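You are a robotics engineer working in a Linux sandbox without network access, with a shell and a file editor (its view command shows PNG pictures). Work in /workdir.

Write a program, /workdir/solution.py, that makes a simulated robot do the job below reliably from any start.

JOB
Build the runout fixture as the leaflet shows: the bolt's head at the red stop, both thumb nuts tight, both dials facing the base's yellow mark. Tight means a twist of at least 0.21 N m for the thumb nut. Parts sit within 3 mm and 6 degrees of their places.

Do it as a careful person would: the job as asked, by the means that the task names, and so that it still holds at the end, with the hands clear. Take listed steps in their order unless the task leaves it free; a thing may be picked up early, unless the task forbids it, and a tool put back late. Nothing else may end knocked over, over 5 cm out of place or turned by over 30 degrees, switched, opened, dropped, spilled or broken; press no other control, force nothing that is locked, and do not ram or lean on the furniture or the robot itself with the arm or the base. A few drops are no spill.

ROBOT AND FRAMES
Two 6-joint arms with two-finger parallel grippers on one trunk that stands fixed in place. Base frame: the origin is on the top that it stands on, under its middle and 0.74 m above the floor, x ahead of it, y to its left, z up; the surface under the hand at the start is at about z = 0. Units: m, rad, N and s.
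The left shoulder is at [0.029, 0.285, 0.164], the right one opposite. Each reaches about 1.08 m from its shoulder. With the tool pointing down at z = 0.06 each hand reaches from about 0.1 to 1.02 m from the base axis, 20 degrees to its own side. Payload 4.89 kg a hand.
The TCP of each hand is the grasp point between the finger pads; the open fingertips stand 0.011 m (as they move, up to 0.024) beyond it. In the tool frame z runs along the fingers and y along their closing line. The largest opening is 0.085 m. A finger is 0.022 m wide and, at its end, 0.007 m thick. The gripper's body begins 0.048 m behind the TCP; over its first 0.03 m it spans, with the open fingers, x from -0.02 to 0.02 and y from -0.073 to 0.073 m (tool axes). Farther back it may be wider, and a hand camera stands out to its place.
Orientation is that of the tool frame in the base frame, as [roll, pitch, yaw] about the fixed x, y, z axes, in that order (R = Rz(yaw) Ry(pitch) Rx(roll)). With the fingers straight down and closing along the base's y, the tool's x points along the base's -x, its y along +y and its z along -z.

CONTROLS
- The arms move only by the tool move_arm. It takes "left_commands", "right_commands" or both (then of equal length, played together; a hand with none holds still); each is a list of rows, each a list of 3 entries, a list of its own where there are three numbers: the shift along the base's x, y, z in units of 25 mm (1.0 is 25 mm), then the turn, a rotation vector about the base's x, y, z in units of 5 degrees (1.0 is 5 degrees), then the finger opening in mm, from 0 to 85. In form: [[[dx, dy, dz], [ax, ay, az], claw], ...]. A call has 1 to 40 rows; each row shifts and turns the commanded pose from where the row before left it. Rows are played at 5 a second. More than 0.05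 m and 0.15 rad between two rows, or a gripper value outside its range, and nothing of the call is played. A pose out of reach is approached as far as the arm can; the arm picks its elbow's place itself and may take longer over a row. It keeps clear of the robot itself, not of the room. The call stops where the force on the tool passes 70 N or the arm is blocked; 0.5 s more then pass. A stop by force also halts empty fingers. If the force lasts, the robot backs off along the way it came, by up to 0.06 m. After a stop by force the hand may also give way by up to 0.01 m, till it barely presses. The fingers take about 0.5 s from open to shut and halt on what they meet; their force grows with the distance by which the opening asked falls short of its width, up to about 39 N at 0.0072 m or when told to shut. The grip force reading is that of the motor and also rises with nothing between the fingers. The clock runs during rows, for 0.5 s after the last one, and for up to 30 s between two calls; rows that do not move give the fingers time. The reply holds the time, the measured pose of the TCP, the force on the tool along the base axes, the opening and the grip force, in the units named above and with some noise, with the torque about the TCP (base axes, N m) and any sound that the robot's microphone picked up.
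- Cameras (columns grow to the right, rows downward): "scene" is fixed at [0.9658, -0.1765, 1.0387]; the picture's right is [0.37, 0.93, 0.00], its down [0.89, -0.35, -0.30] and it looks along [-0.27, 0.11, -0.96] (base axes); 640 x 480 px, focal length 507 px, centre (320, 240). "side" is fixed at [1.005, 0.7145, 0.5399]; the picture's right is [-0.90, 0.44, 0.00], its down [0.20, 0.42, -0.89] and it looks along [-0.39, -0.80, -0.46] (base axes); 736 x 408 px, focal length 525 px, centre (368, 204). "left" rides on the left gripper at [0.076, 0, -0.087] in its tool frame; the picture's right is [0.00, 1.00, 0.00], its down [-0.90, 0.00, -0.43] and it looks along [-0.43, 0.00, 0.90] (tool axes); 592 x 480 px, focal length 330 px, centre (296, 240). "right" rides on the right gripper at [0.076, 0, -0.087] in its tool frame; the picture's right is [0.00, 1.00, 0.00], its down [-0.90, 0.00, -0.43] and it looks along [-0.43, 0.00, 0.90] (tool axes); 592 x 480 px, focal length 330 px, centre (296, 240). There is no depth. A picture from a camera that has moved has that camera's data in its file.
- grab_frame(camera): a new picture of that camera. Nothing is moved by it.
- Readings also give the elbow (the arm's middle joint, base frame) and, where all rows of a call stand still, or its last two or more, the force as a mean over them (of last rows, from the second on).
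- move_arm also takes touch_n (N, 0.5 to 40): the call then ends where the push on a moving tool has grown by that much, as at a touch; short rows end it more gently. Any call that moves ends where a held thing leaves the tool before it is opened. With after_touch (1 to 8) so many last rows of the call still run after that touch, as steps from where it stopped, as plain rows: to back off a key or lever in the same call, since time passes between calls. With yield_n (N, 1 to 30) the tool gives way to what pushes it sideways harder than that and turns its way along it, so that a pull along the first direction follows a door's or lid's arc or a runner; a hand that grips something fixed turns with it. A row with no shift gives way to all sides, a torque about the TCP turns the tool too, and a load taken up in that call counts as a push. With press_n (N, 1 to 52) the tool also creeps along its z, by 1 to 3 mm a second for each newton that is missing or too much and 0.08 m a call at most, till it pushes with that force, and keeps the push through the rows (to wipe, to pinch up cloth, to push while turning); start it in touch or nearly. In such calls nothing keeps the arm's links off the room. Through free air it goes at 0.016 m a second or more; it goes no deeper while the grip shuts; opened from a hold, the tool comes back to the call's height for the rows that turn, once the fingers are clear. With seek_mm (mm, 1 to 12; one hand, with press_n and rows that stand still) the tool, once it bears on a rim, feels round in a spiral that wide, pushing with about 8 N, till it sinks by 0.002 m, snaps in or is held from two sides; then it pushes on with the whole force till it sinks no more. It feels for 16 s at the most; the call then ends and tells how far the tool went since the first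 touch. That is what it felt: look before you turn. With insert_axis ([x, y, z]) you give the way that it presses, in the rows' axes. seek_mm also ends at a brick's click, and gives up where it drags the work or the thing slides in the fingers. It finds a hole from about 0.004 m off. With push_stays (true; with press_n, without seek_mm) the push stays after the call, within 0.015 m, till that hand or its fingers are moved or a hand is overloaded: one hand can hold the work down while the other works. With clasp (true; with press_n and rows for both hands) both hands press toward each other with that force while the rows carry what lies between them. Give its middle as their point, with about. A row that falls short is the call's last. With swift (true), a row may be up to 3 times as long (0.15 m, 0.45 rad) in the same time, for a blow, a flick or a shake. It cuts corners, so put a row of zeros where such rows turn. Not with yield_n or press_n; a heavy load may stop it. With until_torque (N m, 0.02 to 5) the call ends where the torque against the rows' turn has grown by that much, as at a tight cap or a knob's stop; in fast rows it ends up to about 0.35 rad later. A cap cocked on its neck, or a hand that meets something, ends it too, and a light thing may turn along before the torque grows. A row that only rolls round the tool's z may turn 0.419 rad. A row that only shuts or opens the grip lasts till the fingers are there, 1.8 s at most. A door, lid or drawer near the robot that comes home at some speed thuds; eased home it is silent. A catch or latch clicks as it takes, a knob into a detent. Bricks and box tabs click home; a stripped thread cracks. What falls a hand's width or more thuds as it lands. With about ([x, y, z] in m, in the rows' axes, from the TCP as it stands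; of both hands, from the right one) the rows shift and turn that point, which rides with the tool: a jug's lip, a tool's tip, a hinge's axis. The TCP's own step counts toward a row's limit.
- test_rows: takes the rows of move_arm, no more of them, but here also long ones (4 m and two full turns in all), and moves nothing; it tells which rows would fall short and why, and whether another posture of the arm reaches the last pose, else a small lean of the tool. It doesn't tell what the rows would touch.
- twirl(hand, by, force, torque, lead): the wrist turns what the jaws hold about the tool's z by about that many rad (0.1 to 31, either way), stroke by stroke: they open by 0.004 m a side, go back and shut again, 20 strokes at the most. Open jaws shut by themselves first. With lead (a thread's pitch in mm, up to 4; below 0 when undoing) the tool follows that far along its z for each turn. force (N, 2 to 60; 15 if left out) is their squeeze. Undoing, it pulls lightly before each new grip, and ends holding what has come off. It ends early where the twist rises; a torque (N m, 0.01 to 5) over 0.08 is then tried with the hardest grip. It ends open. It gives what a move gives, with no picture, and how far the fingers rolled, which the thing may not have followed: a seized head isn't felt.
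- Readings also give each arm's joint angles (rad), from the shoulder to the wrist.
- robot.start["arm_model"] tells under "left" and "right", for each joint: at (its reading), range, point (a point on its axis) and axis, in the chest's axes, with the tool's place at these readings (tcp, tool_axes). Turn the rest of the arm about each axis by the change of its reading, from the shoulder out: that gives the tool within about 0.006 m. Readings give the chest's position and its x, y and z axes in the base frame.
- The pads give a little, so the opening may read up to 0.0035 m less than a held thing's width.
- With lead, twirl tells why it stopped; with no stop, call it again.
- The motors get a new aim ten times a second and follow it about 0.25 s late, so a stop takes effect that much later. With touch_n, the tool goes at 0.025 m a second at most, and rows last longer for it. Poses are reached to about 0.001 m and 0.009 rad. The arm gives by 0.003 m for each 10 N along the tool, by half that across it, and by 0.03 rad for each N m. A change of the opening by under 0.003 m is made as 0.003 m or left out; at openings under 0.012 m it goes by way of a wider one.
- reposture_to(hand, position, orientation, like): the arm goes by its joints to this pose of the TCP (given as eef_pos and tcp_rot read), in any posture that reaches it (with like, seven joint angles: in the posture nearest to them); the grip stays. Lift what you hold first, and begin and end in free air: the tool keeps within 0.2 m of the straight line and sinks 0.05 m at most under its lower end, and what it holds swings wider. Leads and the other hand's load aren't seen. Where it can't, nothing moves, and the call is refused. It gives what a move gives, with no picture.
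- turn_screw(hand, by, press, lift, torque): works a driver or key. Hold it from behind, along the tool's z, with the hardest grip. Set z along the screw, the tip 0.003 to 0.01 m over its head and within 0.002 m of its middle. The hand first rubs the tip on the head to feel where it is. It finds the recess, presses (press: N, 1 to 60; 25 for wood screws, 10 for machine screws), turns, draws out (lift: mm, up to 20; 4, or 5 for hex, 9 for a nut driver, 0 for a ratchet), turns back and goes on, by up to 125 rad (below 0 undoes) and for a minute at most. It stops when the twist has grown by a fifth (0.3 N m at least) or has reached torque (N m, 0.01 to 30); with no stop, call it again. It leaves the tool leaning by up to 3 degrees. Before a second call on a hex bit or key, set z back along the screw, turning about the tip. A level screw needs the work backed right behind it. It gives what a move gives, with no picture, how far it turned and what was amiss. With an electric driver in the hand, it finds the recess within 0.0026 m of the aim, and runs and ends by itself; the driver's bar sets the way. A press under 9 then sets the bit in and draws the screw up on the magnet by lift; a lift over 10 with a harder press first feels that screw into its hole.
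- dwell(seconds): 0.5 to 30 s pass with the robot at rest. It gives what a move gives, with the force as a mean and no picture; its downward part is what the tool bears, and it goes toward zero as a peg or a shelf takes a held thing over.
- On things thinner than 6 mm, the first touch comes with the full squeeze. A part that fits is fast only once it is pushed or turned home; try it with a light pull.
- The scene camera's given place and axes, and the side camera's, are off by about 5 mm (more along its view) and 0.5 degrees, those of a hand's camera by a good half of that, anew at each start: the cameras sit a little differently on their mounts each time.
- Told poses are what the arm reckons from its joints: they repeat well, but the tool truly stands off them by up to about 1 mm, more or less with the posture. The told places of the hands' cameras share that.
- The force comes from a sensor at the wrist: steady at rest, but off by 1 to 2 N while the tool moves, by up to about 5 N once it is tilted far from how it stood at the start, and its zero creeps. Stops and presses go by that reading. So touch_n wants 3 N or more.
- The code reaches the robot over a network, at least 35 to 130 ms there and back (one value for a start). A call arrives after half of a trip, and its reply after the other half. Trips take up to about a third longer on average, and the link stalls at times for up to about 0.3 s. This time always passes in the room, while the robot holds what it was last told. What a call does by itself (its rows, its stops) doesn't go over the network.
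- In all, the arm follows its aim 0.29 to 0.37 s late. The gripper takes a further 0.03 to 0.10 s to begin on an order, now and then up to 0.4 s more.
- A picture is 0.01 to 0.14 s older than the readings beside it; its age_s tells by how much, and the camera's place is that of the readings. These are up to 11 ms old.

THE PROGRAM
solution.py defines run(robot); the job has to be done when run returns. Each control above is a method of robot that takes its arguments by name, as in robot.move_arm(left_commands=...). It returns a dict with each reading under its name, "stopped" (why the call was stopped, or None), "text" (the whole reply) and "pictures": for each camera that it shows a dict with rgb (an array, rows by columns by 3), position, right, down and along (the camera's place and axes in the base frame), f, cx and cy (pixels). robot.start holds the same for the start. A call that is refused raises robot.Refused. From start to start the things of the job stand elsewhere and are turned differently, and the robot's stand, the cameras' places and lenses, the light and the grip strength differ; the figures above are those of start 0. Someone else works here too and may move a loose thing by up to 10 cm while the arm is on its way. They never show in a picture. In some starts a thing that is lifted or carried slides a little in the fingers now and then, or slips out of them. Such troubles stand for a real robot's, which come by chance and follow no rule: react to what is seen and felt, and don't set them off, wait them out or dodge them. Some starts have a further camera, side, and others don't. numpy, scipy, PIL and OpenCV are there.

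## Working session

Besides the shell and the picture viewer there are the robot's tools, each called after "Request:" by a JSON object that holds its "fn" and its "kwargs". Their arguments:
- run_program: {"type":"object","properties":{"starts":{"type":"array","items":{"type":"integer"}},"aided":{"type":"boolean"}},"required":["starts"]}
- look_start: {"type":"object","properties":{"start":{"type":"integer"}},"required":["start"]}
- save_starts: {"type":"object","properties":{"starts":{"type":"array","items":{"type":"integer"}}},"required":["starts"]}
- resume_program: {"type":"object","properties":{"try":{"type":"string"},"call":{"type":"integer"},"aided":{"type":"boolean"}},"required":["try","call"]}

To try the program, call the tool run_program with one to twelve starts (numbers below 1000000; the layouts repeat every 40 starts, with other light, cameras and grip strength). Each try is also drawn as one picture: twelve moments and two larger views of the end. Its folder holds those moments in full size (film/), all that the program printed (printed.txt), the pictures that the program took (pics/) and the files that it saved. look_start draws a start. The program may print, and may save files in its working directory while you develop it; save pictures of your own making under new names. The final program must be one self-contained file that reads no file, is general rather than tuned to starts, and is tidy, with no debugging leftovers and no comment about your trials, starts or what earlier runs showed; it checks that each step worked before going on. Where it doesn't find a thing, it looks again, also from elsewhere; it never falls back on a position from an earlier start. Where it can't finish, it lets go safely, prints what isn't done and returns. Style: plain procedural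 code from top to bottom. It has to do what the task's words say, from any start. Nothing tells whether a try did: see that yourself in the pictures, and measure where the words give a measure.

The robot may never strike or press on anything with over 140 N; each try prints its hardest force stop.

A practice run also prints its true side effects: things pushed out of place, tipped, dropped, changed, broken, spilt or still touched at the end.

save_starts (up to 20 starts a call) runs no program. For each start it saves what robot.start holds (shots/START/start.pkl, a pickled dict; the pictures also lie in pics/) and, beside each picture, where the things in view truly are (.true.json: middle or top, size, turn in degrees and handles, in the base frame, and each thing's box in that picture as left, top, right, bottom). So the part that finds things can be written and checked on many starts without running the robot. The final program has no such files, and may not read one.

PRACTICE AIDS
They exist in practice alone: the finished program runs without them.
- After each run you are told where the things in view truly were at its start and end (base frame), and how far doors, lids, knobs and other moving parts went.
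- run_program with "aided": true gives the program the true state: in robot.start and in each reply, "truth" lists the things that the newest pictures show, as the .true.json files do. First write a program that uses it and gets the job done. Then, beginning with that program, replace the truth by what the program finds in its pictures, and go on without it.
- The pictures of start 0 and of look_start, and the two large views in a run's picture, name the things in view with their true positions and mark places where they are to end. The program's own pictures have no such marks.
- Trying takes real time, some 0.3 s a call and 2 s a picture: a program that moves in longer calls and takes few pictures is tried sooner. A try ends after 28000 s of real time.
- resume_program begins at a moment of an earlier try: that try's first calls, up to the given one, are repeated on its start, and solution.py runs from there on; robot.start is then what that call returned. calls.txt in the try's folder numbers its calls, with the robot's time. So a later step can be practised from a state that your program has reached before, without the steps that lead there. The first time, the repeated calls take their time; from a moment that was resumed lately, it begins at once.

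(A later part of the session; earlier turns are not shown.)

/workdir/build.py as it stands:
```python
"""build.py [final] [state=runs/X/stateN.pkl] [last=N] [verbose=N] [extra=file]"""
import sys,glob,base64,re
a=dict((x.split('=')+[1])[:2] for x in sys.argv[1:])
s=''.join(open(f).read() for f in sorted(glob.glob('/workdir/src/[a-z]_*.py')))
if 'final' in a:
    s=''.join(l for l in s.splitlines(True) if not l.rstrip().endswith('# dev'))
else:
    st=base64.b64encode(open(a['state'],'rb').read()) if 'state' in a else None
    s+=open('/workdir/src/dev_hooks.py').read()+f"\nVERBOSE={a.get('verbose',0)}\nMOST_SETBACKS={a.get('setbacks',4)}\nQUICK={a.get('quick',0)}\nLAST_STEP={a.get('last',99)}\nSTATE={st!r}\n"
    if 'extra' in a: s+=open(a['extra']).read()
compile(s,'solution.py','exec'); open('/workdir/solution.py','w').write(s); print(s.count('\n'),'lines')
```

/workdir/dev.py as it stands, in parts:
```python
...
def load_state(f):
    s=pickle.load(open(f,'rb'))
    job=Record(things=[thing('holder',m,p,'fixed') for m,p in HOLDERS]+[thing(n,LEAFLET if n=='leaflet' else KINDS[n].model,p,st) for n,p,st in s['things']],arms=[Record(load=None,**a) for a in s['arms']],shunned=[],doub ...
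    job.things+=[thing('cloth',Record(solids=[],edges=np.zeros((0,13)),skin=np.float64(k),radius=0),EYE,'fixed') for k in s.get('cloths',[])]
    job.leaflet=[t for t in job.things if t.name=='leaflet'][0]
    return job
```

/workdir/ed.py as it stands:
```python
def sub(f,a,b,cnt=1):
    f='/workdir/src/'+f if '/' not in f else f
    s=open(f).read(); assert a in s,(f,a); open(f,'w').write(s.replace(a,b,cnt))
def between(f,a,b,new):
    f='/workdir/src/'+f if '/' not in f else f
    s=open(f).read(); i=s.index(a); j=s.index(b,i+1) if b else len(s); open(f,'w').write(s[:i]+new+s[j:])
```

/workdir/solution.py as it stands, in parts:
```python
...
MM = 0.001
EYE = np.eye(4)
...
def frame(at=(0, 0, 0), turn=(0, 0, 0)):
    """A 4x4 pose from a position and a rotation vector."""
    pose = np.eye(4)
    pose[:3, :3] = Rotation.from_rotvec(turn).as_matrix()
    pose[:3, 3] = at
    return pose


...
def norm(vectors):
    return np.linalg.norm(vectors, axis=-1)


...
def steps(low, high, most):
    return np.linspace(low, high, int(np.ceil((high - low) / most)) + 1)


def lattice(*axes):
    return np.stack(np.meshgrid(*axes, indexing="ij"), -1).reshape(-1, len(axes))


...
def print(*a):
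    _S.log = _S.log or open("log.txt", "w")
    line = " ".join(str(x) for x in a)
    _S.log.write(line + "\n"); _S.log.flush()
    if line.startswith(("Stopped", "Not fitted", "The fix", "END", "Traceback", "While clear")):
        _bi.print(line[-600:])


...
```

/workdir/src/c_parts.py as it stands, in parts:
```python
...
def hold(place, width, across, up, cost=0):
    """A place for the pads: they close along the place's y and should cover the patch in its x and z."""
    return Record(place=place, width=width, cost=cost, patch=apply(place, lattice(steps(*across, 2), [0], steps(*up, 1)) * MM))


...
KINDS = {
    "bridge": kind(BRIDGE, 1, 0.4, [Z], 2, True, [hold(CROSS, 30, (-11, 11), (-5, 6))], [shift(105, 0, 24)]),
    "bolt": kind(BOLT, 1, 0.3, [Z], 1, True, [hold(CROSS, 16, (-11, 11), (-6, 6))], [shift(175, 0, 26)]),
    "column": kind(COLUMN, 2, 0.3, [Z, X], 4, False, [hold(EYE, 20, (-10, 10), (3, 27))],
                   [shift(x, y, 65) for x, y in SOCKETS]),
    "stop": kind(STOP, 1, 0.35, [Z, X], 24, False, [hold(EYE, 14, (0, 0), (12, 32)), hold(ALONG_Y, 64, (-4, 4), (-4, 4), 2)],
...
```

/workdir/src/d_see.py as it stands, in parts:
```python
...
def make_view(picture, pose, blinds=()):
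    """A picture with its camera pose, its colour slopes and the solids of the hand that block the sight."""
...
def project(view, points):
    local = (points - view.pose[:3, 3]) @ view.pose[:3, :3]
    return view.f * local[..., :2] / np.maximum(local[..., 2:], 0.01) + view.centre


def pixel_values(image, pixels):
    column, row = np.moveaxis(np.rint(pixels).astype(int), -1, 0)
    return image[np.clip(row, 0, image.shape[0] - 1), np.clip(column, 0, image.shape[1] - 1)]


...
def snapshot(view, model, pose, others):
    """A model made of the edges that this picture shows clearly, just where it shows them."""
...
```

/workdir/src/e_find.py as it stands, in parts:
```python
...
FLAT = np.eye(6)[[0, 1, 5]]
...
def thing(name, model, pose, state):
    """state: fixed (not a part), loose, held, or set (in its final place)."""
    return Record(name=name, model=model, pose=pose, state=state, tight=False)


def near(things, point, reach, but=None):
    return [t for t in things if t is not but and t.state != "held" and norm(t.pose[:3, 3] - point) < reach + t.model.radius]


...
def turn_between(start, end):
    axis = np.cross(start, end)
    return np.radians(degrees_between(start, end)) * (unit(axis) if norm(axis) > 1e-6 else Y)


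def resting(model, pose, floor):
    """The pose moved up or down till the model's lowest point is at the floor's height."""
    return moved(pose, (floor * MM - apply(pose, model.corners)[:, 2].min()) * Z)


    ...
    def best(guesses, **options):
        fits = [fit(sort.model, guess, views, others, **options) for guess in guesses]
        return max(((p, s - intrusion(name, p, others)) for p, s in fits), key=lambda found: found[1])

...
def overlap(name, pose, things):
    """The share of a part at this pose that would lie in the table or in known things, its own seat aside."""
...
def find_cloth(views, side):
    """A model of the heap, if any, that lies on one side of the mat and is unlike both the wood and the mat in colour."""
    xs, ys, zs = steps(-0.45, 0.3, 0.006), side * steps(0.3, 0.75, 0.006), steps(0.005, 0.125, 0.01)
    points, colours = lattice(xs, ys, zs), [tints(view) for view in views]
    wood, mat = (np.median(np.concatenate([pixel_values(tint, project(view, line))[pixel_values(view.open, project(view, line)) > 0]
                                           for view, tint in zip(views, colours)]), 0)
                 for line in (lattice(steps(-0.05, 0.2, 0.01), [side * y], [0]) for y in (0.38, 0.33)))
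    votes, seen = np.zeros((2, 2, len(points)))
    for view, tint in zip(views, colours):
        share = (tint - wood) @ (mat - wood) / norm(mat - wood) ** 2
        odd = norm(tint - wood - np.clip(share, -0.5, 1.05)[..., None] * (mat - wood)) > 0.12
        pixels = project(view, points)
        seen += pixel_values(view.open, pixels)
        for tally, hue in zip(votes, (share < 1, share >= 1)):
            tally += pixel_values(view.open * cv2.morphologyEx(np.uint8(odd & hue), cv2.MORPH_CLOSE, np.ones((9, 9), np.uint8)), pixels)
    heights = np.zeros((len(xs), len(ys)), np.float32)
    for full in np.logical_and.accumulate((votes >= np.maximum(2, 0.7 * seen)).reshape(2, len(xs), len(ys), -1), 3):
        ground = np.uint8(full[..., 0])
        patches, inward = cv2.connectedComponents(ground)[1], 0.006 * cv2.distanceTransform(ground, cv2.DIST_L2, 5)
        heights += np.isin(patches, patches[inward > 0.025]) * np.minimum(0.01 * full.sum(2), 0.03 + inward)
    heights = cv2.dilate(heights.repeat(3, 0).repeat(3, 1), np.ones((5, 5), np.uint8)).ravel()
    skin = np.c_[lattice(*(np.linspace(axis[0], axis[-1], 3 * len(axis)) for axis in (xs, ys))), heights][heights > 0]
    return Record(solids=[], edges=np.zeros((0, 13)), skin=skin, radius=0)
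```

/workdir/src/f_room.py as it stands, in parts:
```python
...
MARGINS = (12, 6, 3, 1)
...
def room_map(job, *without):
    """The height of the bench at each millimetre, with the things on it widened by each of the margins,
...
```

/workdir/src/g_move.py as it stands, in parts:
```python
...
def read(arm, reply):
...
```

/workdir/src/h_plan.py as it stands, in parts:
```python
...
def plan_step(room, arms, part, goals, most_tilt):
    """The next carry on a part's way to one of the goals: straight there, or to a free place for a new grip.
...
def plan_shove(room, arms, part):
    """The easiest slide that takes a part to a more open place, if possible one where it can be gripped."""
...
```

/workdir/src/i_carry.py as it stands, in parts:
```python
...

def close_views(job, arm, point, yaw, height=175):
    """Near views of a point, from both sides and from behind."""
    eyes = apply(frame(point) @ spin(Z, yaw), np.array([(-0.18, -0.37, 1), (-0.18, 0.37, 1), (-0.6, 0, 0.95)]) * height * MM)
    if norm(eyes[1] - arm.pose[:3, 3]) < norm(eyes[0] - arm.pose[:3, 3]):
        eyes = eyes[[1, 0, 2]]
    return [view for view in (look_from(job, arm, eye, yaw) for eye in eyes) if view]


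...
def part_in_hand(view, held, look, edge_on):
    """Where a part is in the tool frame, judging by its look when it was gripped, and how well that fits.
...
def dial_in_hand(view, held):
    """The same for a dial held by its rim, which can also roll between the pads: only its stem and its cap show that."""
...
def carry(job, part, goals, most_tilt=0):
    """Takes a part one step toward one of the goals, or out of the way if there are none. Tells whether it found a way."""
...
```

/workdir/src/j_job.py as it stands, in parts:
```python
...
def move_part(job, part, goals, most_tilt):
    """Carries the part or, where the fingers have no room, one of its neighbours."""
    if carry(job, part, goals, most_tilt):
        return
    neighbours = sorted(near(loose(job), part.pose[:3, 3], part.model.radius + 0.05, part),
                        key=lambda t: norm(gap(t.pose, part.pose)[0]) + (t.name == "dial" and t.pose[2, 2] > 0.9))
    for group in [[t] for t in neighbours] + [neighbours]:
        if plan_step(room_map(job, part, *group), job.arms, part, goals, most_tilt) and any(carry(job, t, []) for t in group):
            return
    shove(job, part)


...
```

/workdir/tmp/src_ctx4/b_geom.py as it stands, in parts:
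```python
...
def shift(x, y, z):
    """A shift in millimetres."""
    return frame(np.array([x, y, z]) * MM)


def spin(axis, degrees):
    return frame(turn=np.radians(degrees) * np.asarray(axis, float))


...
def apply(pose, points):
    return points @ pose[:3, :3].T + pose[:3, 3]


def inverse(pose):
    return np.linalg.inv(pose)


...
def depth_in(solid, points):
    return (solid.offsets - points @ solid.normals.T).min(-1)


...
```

View /workdir/runs/029_start37/film.png

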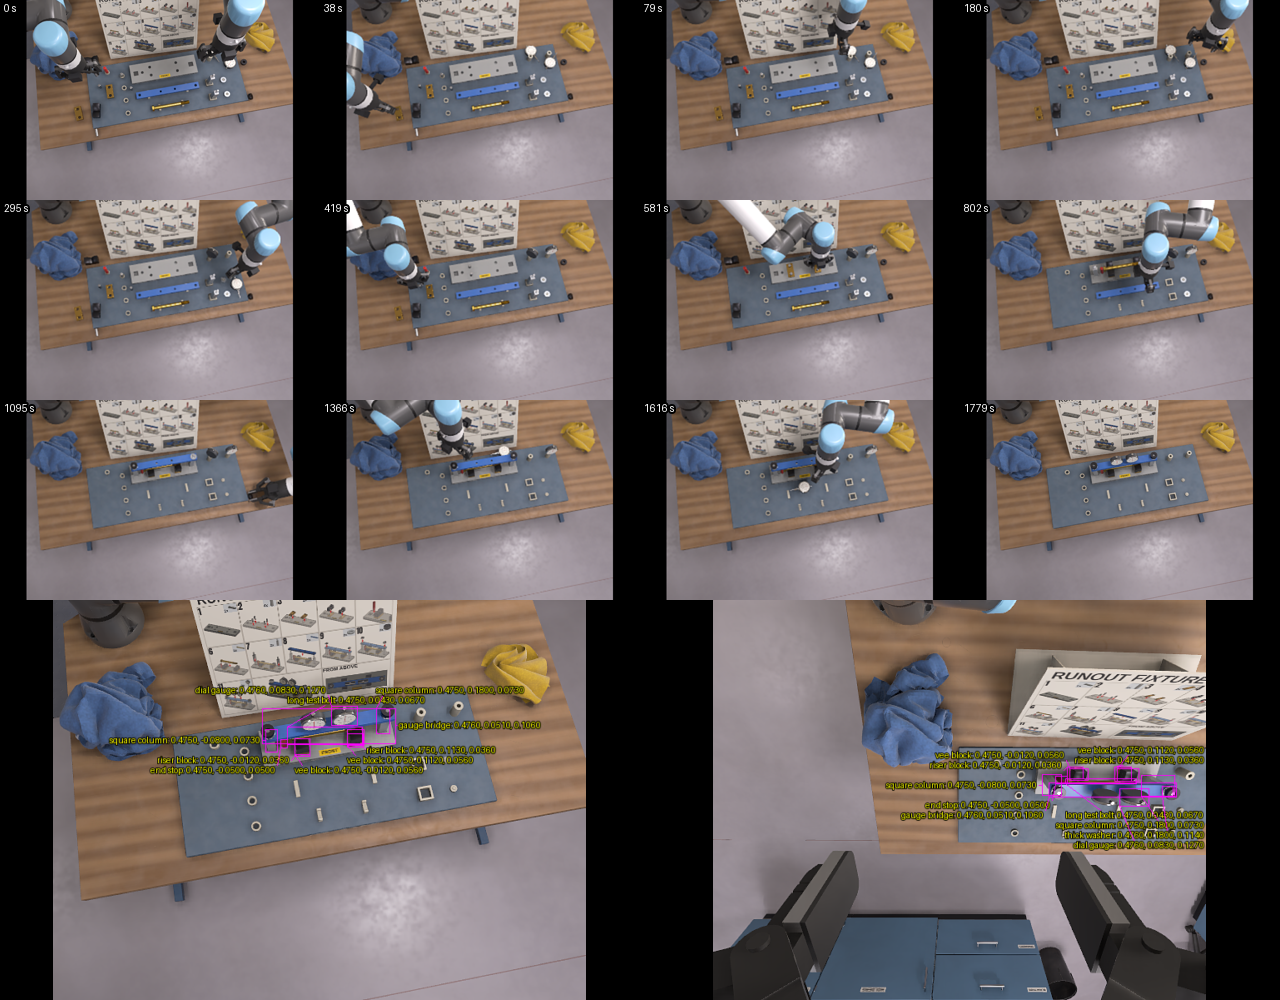

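```bash
cd /workdir && python build.py final && awk 'length>125{print FILENAME":"NR": "length}' solution.py | wc -l; for f in src/[a-j]_*.py; do awk -v f=$f 'length>125 && !/# dev$/{print f":"NR":"length": "$0}' $f; done; grep -nE "note\(|trace\(|checkpoint|LAST_STEP|keep_view|setback|finished\(|# dev|open\(|pickle" solution.py; python -m pyflakes solution.py 2>&1 | head; grep -n "#" solution.py | cut -c1-150
```

```text
1900 lines
28
src/c_parts.py:70:127:     return Record(place=place, width=width, cost=cost, patch=apply(place, lattice(steps(*across, 2), [0], steps(*up, 1)) * MM))
src/c_parts.py:93:126:     "riser": kind(RISER, 2, 0.4, [Z, X], 2, True, [hold(CROSS, 30, (-11, 11), (-3.5, 6)), hold(EYE, 64, (-11, 11), (-3.5, 6)),
src/c_parts.py:95:129:     "vee": kind(VEE, 2, 0.33, [Z, X, -Z, Y], 2, False, [hold(CROSS, 30, (-11, 11), (-10, 0)), hold(EYE, 64, (-11, 11), (-6, 12)),
src/d_see.py:19:127:                   slopes=[np.int16(np.rint(cv2.Sobel(image, -1, *order) / (8 * SLOPE * level))) for order in ((1, 0), (0, 1))],
src/d_see.py:208:126:     windows = np.lib.stride_tricks.sliding_window_view(np.pad(volume, [(0, 0), (0, 0), (rim, rim), (rim, rim)]), size, (2, 3))
src/e_find.py:56:127:     flat = min((resting(sort.model, pose, floor) for floor in (0, MAT_TOP, BASE_TOP)), key=lambda p: abs(p[2, 3] - pose[2, 3]))
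src/e_find.py:79:126:     return np.clip(30 * (sunk - MM) + 0.18 * (overlap(name, pose, [t for t in others if t.name == "holder"]) > 0.04), 0, 0.15)
src/e_find.py:110:132:         rivals = sorted((pose @ other for other in LOOK_ALIKE.get(name, ())), key=lambda p: -fit(sort.model, p, views, (), (2,))[1])
src/e_find.py:119:132:         flat, flat_score = best([shift(*by, 0) @ flat for by in lattice(*[(-1.5, 0, 1.5) if thorough else (0,)] * 2)], freedom=FLAT)
src/e_find.py:163:129:             worths.append(match_edges(view, edges, 1)[2] * ~pixel_values(unexplained(view, things), project(view, edges[:, :3])))
src/e_find.py:196:128:     fits = [(name, *fit_part(name, pose, views, job.things)) for name, pose in guesses if overlap(name, pose, job.things) < 0.3]
src/e_find.py:273:132:     wood, mat = (np.median(np.concatenate([pixel_values(tint, project(view, line))[pixel_values(view.open, project(view, line)) > 0]
src/e_find.py:283:136:             tally += pixel_values(view.open * cv2.morphologyEx(np.uint8(odd & hue), cv2.MORPH_CLOSE, np.ones((9, 9), np.uint8)), pixels)
src/f_room.py:21:127:     wide = {m: cv2.dilate(heights, cv2.getStructuringElement(cv2.MORPH_ELLIPSE if m > 1 else cv2.MORPH_RECT, (2 * m + 1,) * 2))
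src/f_room.py:46:131:     link = [(inner + 1, tip - 38), (7, -85), (70, -92), (max(68, outer + 32), -62), (outer + 32, tip - 45), (outer + 14, tip - 38)]
src/f_room.py:113:127:     inner = norm(apply(frames[-1] @ arm.tool, HAND_CORNERS)[:, None, :2] - np.linspace(points[0], points[1], 6)[:, :2]) - 0.086
src/g_move.py:17:131:     return frame(picture["position"], Rotation.from_matrix(np.c_[picture["right"], picture["down"], picture["along"]]).as_rotvec())
src/g_move.py:97:130:                 return across[:1] * 2 * int(height > start[2, 3]) + across[1:] + [across[-1], target] * int(height > target[2, 3])
src/g_move.py:135:126:     view = make_view(picture, inverse(arm.bench) @ told @ arm.mount, [c[:, :2] / np.maximum(c[:, 2:], 0.01) for c in corners])
src/h_plan.py:16:133:             covered, after_sliding = (((abs(local[..., 0]) < 11.1 * MM) & (local[..., 2] < end * MM)).mean(1) for end in (0.1, -6.9))
src/h_plan.py:17:126:             costs = held.cost + 2.5 * (1 - covered) + 0.8 * (1 - after_sliding) + 15 * abs(offsets[:, 0]) + 15 * offsets[:, 2]
src/h_plan.py:21:130:             places = [(costs[i], moved(turn, origins[i])) for i in np.argsort(costs) if covered[i] > 0.4 and behind[i] > -45 * MM]
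src/h_plan.py:24:128:                 ways.append(Record(turn=turn, width=held.width, places=places, origins=np.array([p[:3, 3] for _, p in places])))
src/i_carry.py:20:137:     views = close_views(job, arm, part.pose[:3, 3], yaw, np.clip(3.4 * part.model.radius / MM, 175, 230) if part.name != "dial" else 175)
src/i_carry.py:77:130:     arm.snapshot = snapshot(view, part.model, view.pose @ inverse(arm.grip @ arm.mount), near(job.things, part.pose[:3, 3], 0.03))
src/i_carry.py:112:126:     pose, score = dial_in_hand(view, held) if dial and abs(held[1, 0]) < 0.5 else part_in_hand(view, held, arm.snapshot, dial)
src/j_job.py:111:126:         if plan_step(room_map(job, part, *group), job.arms, part, goals, most_tilt) and any(carry(job, t, []) for t in group):
src/j_job.py:120:130:     return (abs((arm.bench @ job.leaflet.pose)[1, 3]) > 0.025 and angles is not None and angles[0] * arm.axes[0, 2] * arm.side > 0
python3.13: No module named pyflakes
28:# ---------------------------------------------------------------- frames and solids
174:# ---------------------------------------------------------------- the kit
226:# The mat and its holders, in the bench frame: the base's middle at table height, x toward its yellow mark.
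274:PERCHES = {"dial": [unit(Y + 0.45 * Z)]}  # further axes that may point up
281:# The leaflet's steps in their order, each with the pose in which the part is to end.
293:# ---------------------------------------------------------------- fitting models to pictures
295:SLOPE = np.float32(1 / 4096)  # the unit in which colour slopes are stored
425:# ---------------------------------------------------------------- searching for models
514:# ---------------------------------------------------------------- telling what lies where
803:# ---------------------------------------------------------------- room for the hand and the arm
919:# ---------------------------------------------------------------- moving and looking
922:GIVE = 0.42 * MM  # how far a pressing hand stays behind its commanded pose, for each newton
1144:# ---------------------------------------------------------------- choosing grips
1351:# ---------------------------------------------------------------- carrying one part
1650:# ---------------------------------------------------------------- the job
```

```bash
cd /workdir && cp solution.py tmp/before_wrap.py && cat > tmp/e108.py <<'EOF'
from ed import *
def wrap(f, marker, at, indent):
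    """break the line holding `marker` just before `at`"""
    path='/workdir/src/'+f; lines=open(path).read().split('\n')
    hits=[i for i,l in enumerate(lines) if marker in l and len(l)>120 and not l.endswith('# dev')]
    assert len(hits)==1,(f,marker,hits)
    l=lines[hits[0]]; k=l.rindex(at) if at.startswith('!') is False else None
    col=l.index(indent)+len(indent)
    lines[hits[0]]=l[:k].rstrip()+'\n'+' '*col+l[k:].lstrip()
    open(path,'w').write('\n'.join(lines))
wrap('c_parts.py','return Record(place=place','patch=','Record(')
wrap('c_parts.py','"riser": kind','hold(EYE, 64','True, [')
wrap('c_parts.py','"vee": kind','hold(EYE, 64','False, [')
wrap('d_see.py','slopes=[np.int16','for order','slopes=[')
wrap('d_see.py','windows = np.lib','size, (2, 3))','sliding_window_view(')
wrap('e_find.py','flat = min((resting','key=lambda','flat = min(')
wrap('e_find.py','rivals = sorted((pose','key=lambda','sorted(')
wrap('e_find.py','flat, flat_score = best(','freedom=FLAT','best(')
wrap('e_find.py','worths.append(match','* ~pixel','worths.append(')
wrap('e_find.py','fits = [(name, *fit_part','for name, pose','fits = [')
wrap('f_room.py','link = [(inner','(outer + 32, tip - 45)','link = [')
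wrap('f_room.py','inner = norm(apply','- np.linspace','inner = norm(')
wrap('g_move.py','return frame(picture["position"]','Rotation.from','frame(')
wrap('g_move.py','view = make_view(picture','[c[:, :2]','make_view(')
wrap('h_plan.py','covered, after_sliding =','for end in','after_sliding = (')
wrap('h_plan.py','places = [(costs[i]','if covered','places = [')
wrap('h_plan.py','ways.append(Record(turn','origins=','Record(')
wrap('i_carry.py','arm.snapshot = snapshot','near(job','snapshot(')
wrap('j_job.py','return (abs((arm.bench','and angles[0]','return (')
sub('e_find.py','''    return np.clip(30 * (sunk - MM) + 0.18 * (overlap(name, pose, [t for t in others if t.name == "holder"]) > 0.04), 0, 0.15)''',
'''    holders = [t for t in others if t.name == "holder"]
    return np.clip(30 * (sunk - MM) + 0.18 * (overlap(name, pose, holders) > 0.04), 0, 0.15)''')
between('e_find.py','    wood, mat = (np.median','    votes, seen = np.zeros((2, 2','''
    def usual_tint(y):
        pixels = [project(view, lattice(steps(-0.05, 0.2, 0.01), [side * y], [0])) for view in views]
        return np.median(np.concatenate([pixel_values(tint, line)[pixel_values(view.open, line) > 0]
                                         for view, tint, line in zip(views, colours, pixels)]), 0)

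    wood, mat = usual_tint(0.38), usual_tint(0.33)
''')
sub('e_find.py','''            tally += pixel_values(view.open * cv2.morphologyEx(np.uint8(odd & hue), cv2.MORPH_CLOSE, np.ones((9, 9), np.uint8)), pixels)''',
'''            patches = cv2.morphologyEx(np.uint8(odd & hue), cv2.MORPH_CLOSE, np.ones((9, 9), np.uint8))
            tally += pixel_values(view.open * patches, pixels)''')
sub('f_room.py','''    wide = {m: cv2.dilate(heights, cv2.getStructuringElement(cv2.MORPH_ELLIPSE if m > 1 else cv2.MORPH_RECT, (2 * m + 1,) * 2))
            for m in MARGINS}''','''    discs = {m: cv2.getStructuringElement(cv2.MORPH_ELLIPSE if m > 1 else cv2.MORPH_RECT, (2 * m + 1,) * 2) for m in MARGINS}
    wide = {margin: cv2.dilate(heights, disc) for margin, disc in discs.items()}''')
sub('g_move.py','''                return across[:1] * 2 * int(height > start[2, 3]) + across[1:] + [across[-1], target] * int(height > target[2, 3])''',
'''                up = [across[0], across[0]] if height > start[2, 3] else []
                down = [across[-1], target] if height > target[2, 3] else []
                return up + across[1:] + down''')
sub('h_plan.py','''            costs = held.cost + 2.5 * (1 - covered) + 0.8 * (1 - after_sliding) + 15 * abs(offsets[:, 0]) + 15 * offsets[:, 2]''',
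'''            costs = (held.cost + 2.5 * (1 - covered) + 0.8 * (1 - after_sliding)
                     + 15 * abs(offsets[:, 0]) + 15 * offsets[:, 2])''')
sub('i_carry.py','''    views = close_views(job, arm, part.pose[:3, 3], yaw, np.clip(3.4 * part.model.radius / MM, 175, 230) if part.name != "dial" else 175)''',
'''    height = 175 if part.name == "dial" else np.clip(3.4 * part.model.radius / MM, 175, 230)
    views = close_views(job, arm, part.pose[:3, 3], yaw, height)''')
sub('i_carry.py','def close_views(job, arm, point, yaw, height=175):','def close_views(job, arm, point, yaw, height):')
sub('i_carry.py','''    pose, score = dial_in_hand(view, held) if dial and abs(held[1, 0]) < 0.5 else part_in_hand(view, held, arm.snapshot, dial)''',
'''    by_rim = dial and abs(held[1, 0]) < 0.5
    pose, score = dial_in_hand(view, held) if by_rim else part_in_hand(view, held, arm.snapshot, dial)''')
sub('j_job.py','''        if plan_step(room_map(job, part, *group), job.arms, part, goals, most_tilt) and any(carry(job, t, []) for t in group):''',
'''        would_help = plan_step(room_map(job, part, *group), job.arms, part, goals, most_tilt)
        if would_help and any(carry(job, t, []) for t in group):''')
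sub('j_job.py','''"""Carries the part or, where the fingers have no room, one of its neighbours."""''','''"""Carries the part; where the fingers have no room, carries off a neighbour or else slides the part aside."""''')
EOF
PYTHONPATH=. python tmp/e108.py && python build.py final && awk 'length>126{print NR": "length}' solution.py; grep -n "close_views(" solution.py; diff tmp/before_wrap.py solution.py | grep '^>' | cut -c1-140
cat > lint.py <<'EOF'
import ast,builtins,symtable,re
src=open('/workdir/solution.py').read(); top=symtable.symtable(src,'s','exec')
defined={s.get_name() for s in top.get_symbols() if s.is_assigned() or s.is_imported() or s.is_namespace()}|set(dir(builtins))
def walk(t):
    for s in t.get_symbols():
        if s.is_global() and s.is_referenced() and s.get_name() not in defined: print('undefined',s.get_name(),'in',t.get_name())
        if t.get_type()=='function' and s.is_local() and not s.is_referenced() and not s.get_name().startswith(('_','.')) and not any(s.get_name() in [x.get_name() for x in c.get_symbols()] for c in t.get_children()): print('unused local',s.get_name(),'in',t.get_name())
    for c in t.get_children(): walk(c)
walk(top)
for n in defined-set(dir(builtins)):
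    if len(re.findall(r'\b'+n+r'\b',src))<2: print('unused global',n)
EOF
python lint.py
```

```text
1931 lines
1386:def close_views(job, arm, point, yaw, height):
1397:    views = close_views(job, arm, part.pose[:3, 3], yaw, height)
1709:    views = close_views(job, arm, spot, yaw * arm.side, 270) + close_views(job, arm, spot, (yaw - 90) * arm.side, 270)
>     return Record(place=place, width=width, cost=cost,
>                   patch=apply(place, lattice(steps(*across, 2), [0], steps(*up, 1)) * MM))
>     "riser": kind(RISER, 2, 0.4, [Z, X], 2, True, [hold(CROSS, 30, (-11, 11), (-3.5, 6)),
>                                                    hold(EYE, 64, (-11, 11), (-3.5, 6)),
>     "vee": kind(VEE, 2, 0.33, [Z, X, -Z, Y], 2, False, [hold(CROSS, 30, (-11, 11), (-10, 0)),
>                                                         hold(EYE, 64, (-11, 11), (-6, 12)),
>                   slopes=[np.int16(np.rint(cv2.Sobel(image, -1, *order) / (8 * SLOPE * level)))
>                           for order in ((1, 0), (0, 1))],
>     windows = np.lib.stride_tricks.sliding_window_view(np.pad(volume, [(0, 0), (0, 0), (rim, rim), (rim, rim)]),
>                                                        size, (2, 3))
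>     flat = min((resting(sort.model, pose, floor) for floor in (0, MAT_TOP, BASE_TOP)),
>                key=lambda p: abs(p[2, 3] - pose[2, 3]))
>     holders = [t for t in others if t.name == "holder"]
>     return np.clip(30 * (sunk - MM) + 0.18 * (overlap(name, pose, holders) > 0.04), 0, 0.15)
>         rivals = sorted((pose @ other for other in LOOK_ALIKE.get(name, ())),
>                         key=lambda p: -fit(sort.model, p, views, (), (2,))[1])
>         flat, flat_score = best([shift(*by, 0) @ flat for by in lattice(*[(-1.5, 0, 1.5) if thorough else (0,)] * 2)],
>                                 freedom=FLAT)
>             worths.append(match_edges(view, edges, 1)[2]
>                           * ~pixel_values(unexplained(view, things), project(view, edges[:, :3])))
>     fits = [(name, *fit_part(name, pose, views, job.things))
>             for name, pose in guesses if overlap(name, pose, job.things) < 0.3]
> 
>     def usual_tint(y):
>         pixels = [project(view, lattice(steps(-0.05, 0.2, 0.01), [side * y], [0])) for view in views]
>         return np.median(np.concatenate([pixel_values(tint, line)[pixel_values(view.open, line) > 0]
>                                          for view, tint, line in zip(views, colours, pixels)]), 0)
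> 
>     wood, mat = usual_tint(0.38), usual_tint(0.33)
>             patches = cv2.morphologyEx(np.uint8(odd & hue), cv2.MORPH_CLOSE, np.ones((9, 9), np.uint8))
>             tally += pixel_values(view.open * patches, pixels)
>     discs = {m: cv2.getStructuringElement(cv2.MORPH_ELLIPSE if m > 1 else cv2.MORPH_RECT, (2 * m + 1,) * 2) for m in MARGINS}
>     wide = {margin: cv2.dilate(heights, disc) for margin, disc in discs.items()}
>     link = [(inner + 1, tip - 38), (7, -85), (70, -92), (max(68, outer + 32), -62),
>             (outer + 32, tip - 45), (outer + 14, tip - 38)]
>     inner = norm(apply(frames[-1] @ arm.tool, HAND_CORNERS)[:, None, :2]
>                  - np.linspace(points[0], points[1], 6)[:, :2]) - 0.086
>     return frame(picture["position"],
>                  Rotation.from_matrix(np.c_[picture["right"], picture["down"], picture["along"]]).as_rotvec())
>                 up = [across[0], across[0]] if height > start[2, 3] else []
>                 down = [across[-1], target] if height > target[2, 3] else []
>                 return up + across[1:] + down
>     view = make_view(picture, inverse(arm.bench) @ told @ arm.mount,
>                      [c[:, :2] / np.maximum(c[:, 2:], 0.01) for c in corners])
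>             covered, after_sliding = (((abs(local[..., 0]) < 11.1 * MM) & (local[..., 2] < end * MM)).mean(1)
>                                       for end in (0.1, -6.9))
>             costs = (held.cost + 2.5 * (1 - covered) + 0.8 * (1 - after_sliding)
>                      + 15 * abs(offsets[:, 0]) + 15 * offsets[:, 2])
>             places = [(costs[i], moved(turn, origins[i])) for i in np.argsort(costs)
>                       if covered[i] > 0.4 and behind[i] > -45 * MM]
>                 ways.append(Record(turn=turn, width=held.width, places=places,
>                                    origins=np.array([p[:3, 3] for _, p in places])))
> def close_views(job, arm, point, yaw, height):
>     height = 175 if part.name == "dial" else np.clip(3.4 * part.model.radius / MM, 175, 230)
>     views = close_views(job, arm, part.pose[:3, 3], yaw, height)
>     arm.snapshot = snapshot(view, part.model, view.pose @ inverse(arm.grip @ arm.mount),
>                             near(job.things, part.pose[:3, 3], 0.03))
>     by_rim = dial and abs(held[1, 0]) < 0.5
>     pose, score = dial_in_hand(view, held) if by_rim else part_in_hand(view, held, arm.snapshot, dial)
>     """Carries the part; where the fingers have no room, carries off a neighbour or else slides the part aside."""
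>         would_help = plan_step(room_map(job, part, *group), job.arms, part, goals, most_tilt)
>         if would_help and any(carry(job, t, []) for t in group):
>     return (abs((arm.bench @ job.leaflet.pose)[1, 3]) > 0.025 and angles is not None
>             and angles[0] * arm.axes[0, 2] * arm.side > 0
unused local facing in mark
unused local pitch in mark
unused local diameter in holes
unused local z in holes
unused local facing in holes
unused local flips in kind
unused local level in make_view
unused local known in edge_volume
unused local low in search
unused local point in near
unused local reach in near
unused local but in near
unused local floors in attitudes
unused local options in best
unused local part in others_than
unused local tilts in identify
unused local volume in identify
unused local pose in find_leaflet
unused local tally in find_cloth
unused local y in usual_tint
unused local without in room_map
unused local arm in failures
unused local pose in failures
unused local root in fingers
unused local link in fingers
unused local job in sweep
unused local arm in sweep
unused local aside in sweep
unused local behind in grips
unused local sort in free_places
unused local held in slid_poses
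unused local name in loose
unused local job in steps_left
unused local aside in look_everywhere
unused local lift in set_down
unused global run
```

```bash
cd /workdir && cat > t73.py <<'EOF'
# Monte Carlo: parts dropped about the fixture: gripped, shoved, or neither?
from dev import *
job=load_state(sys.argv[1]); N=int(sys.argv[2])
base=[t for t in job.things if t.state in('fixed','set')]
rng=np.random.default_rng(int(sys.argv[2]))
for name in sys.argv[3:]:
    sort=KINDS[name]; n=0; res=dict(grip=0,push=0,top=0,none=0); bad=[]; t0=time.time()
    while n<N:
        at=np.array([rng.uniform(-110,70),rng.uniform(-190,190),0])
        floor=30 if abs(at[0])<45 and abs(at[1])<155 else 10 if at[0]>-73 else 0
        rest=sort.rests[rng.integers(len(sort.rests))]
        p=resting(sort.model,shift(*at)@spin(Z,rng.uniform(0,360))@frame(turn=turn_between(rest,Z)),floor)
        pts=apply(p,sort.model.skin[::3])
        if any(depth_in(s,apply(inverse(t.pose),pts)).max()>0.0003 for t in near(base,p[:3,3],sort.model.radius) for s in t.model.solids): continue
        n+=1; part=thing(name,sort.model,p,'loose'); job.things=base+[part]; room=room_map(job,part)
        if plan_step(room,job.arms,part,[],0): res['grip']+=1; continue
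        pl=plan_shove(room,job.arms,part)
        res['none' if pl is None else 'top' if pl.on_top else 'push']+=1
        if pl is None or pl.on_top: bad.append((at.round()[:2].tolist(),floor,'top' if pl else 'none'))
    print(name,res,round(time.time()-t0),'s',bad,flush=True)
EOF
(timeout 560 python t73.py runs/028_start37/state410.pkl 14 column stop vee dowel > tmp/t73a.txt 2>&1 &); timeout 560 python t73.py runs/028_start37/state479.pkl 16 washer nut dial; cat tmp/t73a.txt
```

```text
washer {'grip': 9, 'push': 0, 'top': 1, 'none': 6} 212 s [([-8.0, -26.0], 30, 'none'), ([-16.0, 101.0], 30, 'none'), ([-19.0, 103.0], 30, 'none'), ([3.0, 33.0], 30, 'none'), ([10.0, -10.0], 30, 'none'), ([-9.0, -24.0], 30, 'none'), ([20.0, 5.0], 30, 'top')]
nut {'grip': 9, 'push': 5, 'top': 2, 'none': 0} 236 s [([36.0, -26.0], 30, 'top'), ([26.0, 92.0], 30, 'top')]
dial {'grip': 11, 'push': 1, 'top': 1, 'none': 3} 107 s [([-6.0, -20.0], 30, 'none'), ([8.0, 6.0], 30, 'none'), ([-4.0, -0.0], 30, 'none'), ([36.0, 107.0], 30, 'top')]
column {'grip': 14, 'push': 0, 'top': 0, 'none': 0} 5 s []
stop {'grip': 13, 'push': 0, 'top': 1, 'none': 0} 96 s [([32.0, 26.0], 30, 'top')]
vee {'grip': 13, 'push': 0, 'top': 1, 'none': 0} 55 s [([27.0, 5.0], 30, 'top')]
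dowel {'grip': 14, 'push': 0, 'top': 0, 'none': 0} 42 s []
```

```bash
cd /workdir && pgrep -af "t73" ; pkill -f t73.py; python build.py final && cp solution.py final_v1.py && md5sum solution.py
```

```text
1931 lines
458e13d8594b1266b3ee745bb29789cc  solution.py
```

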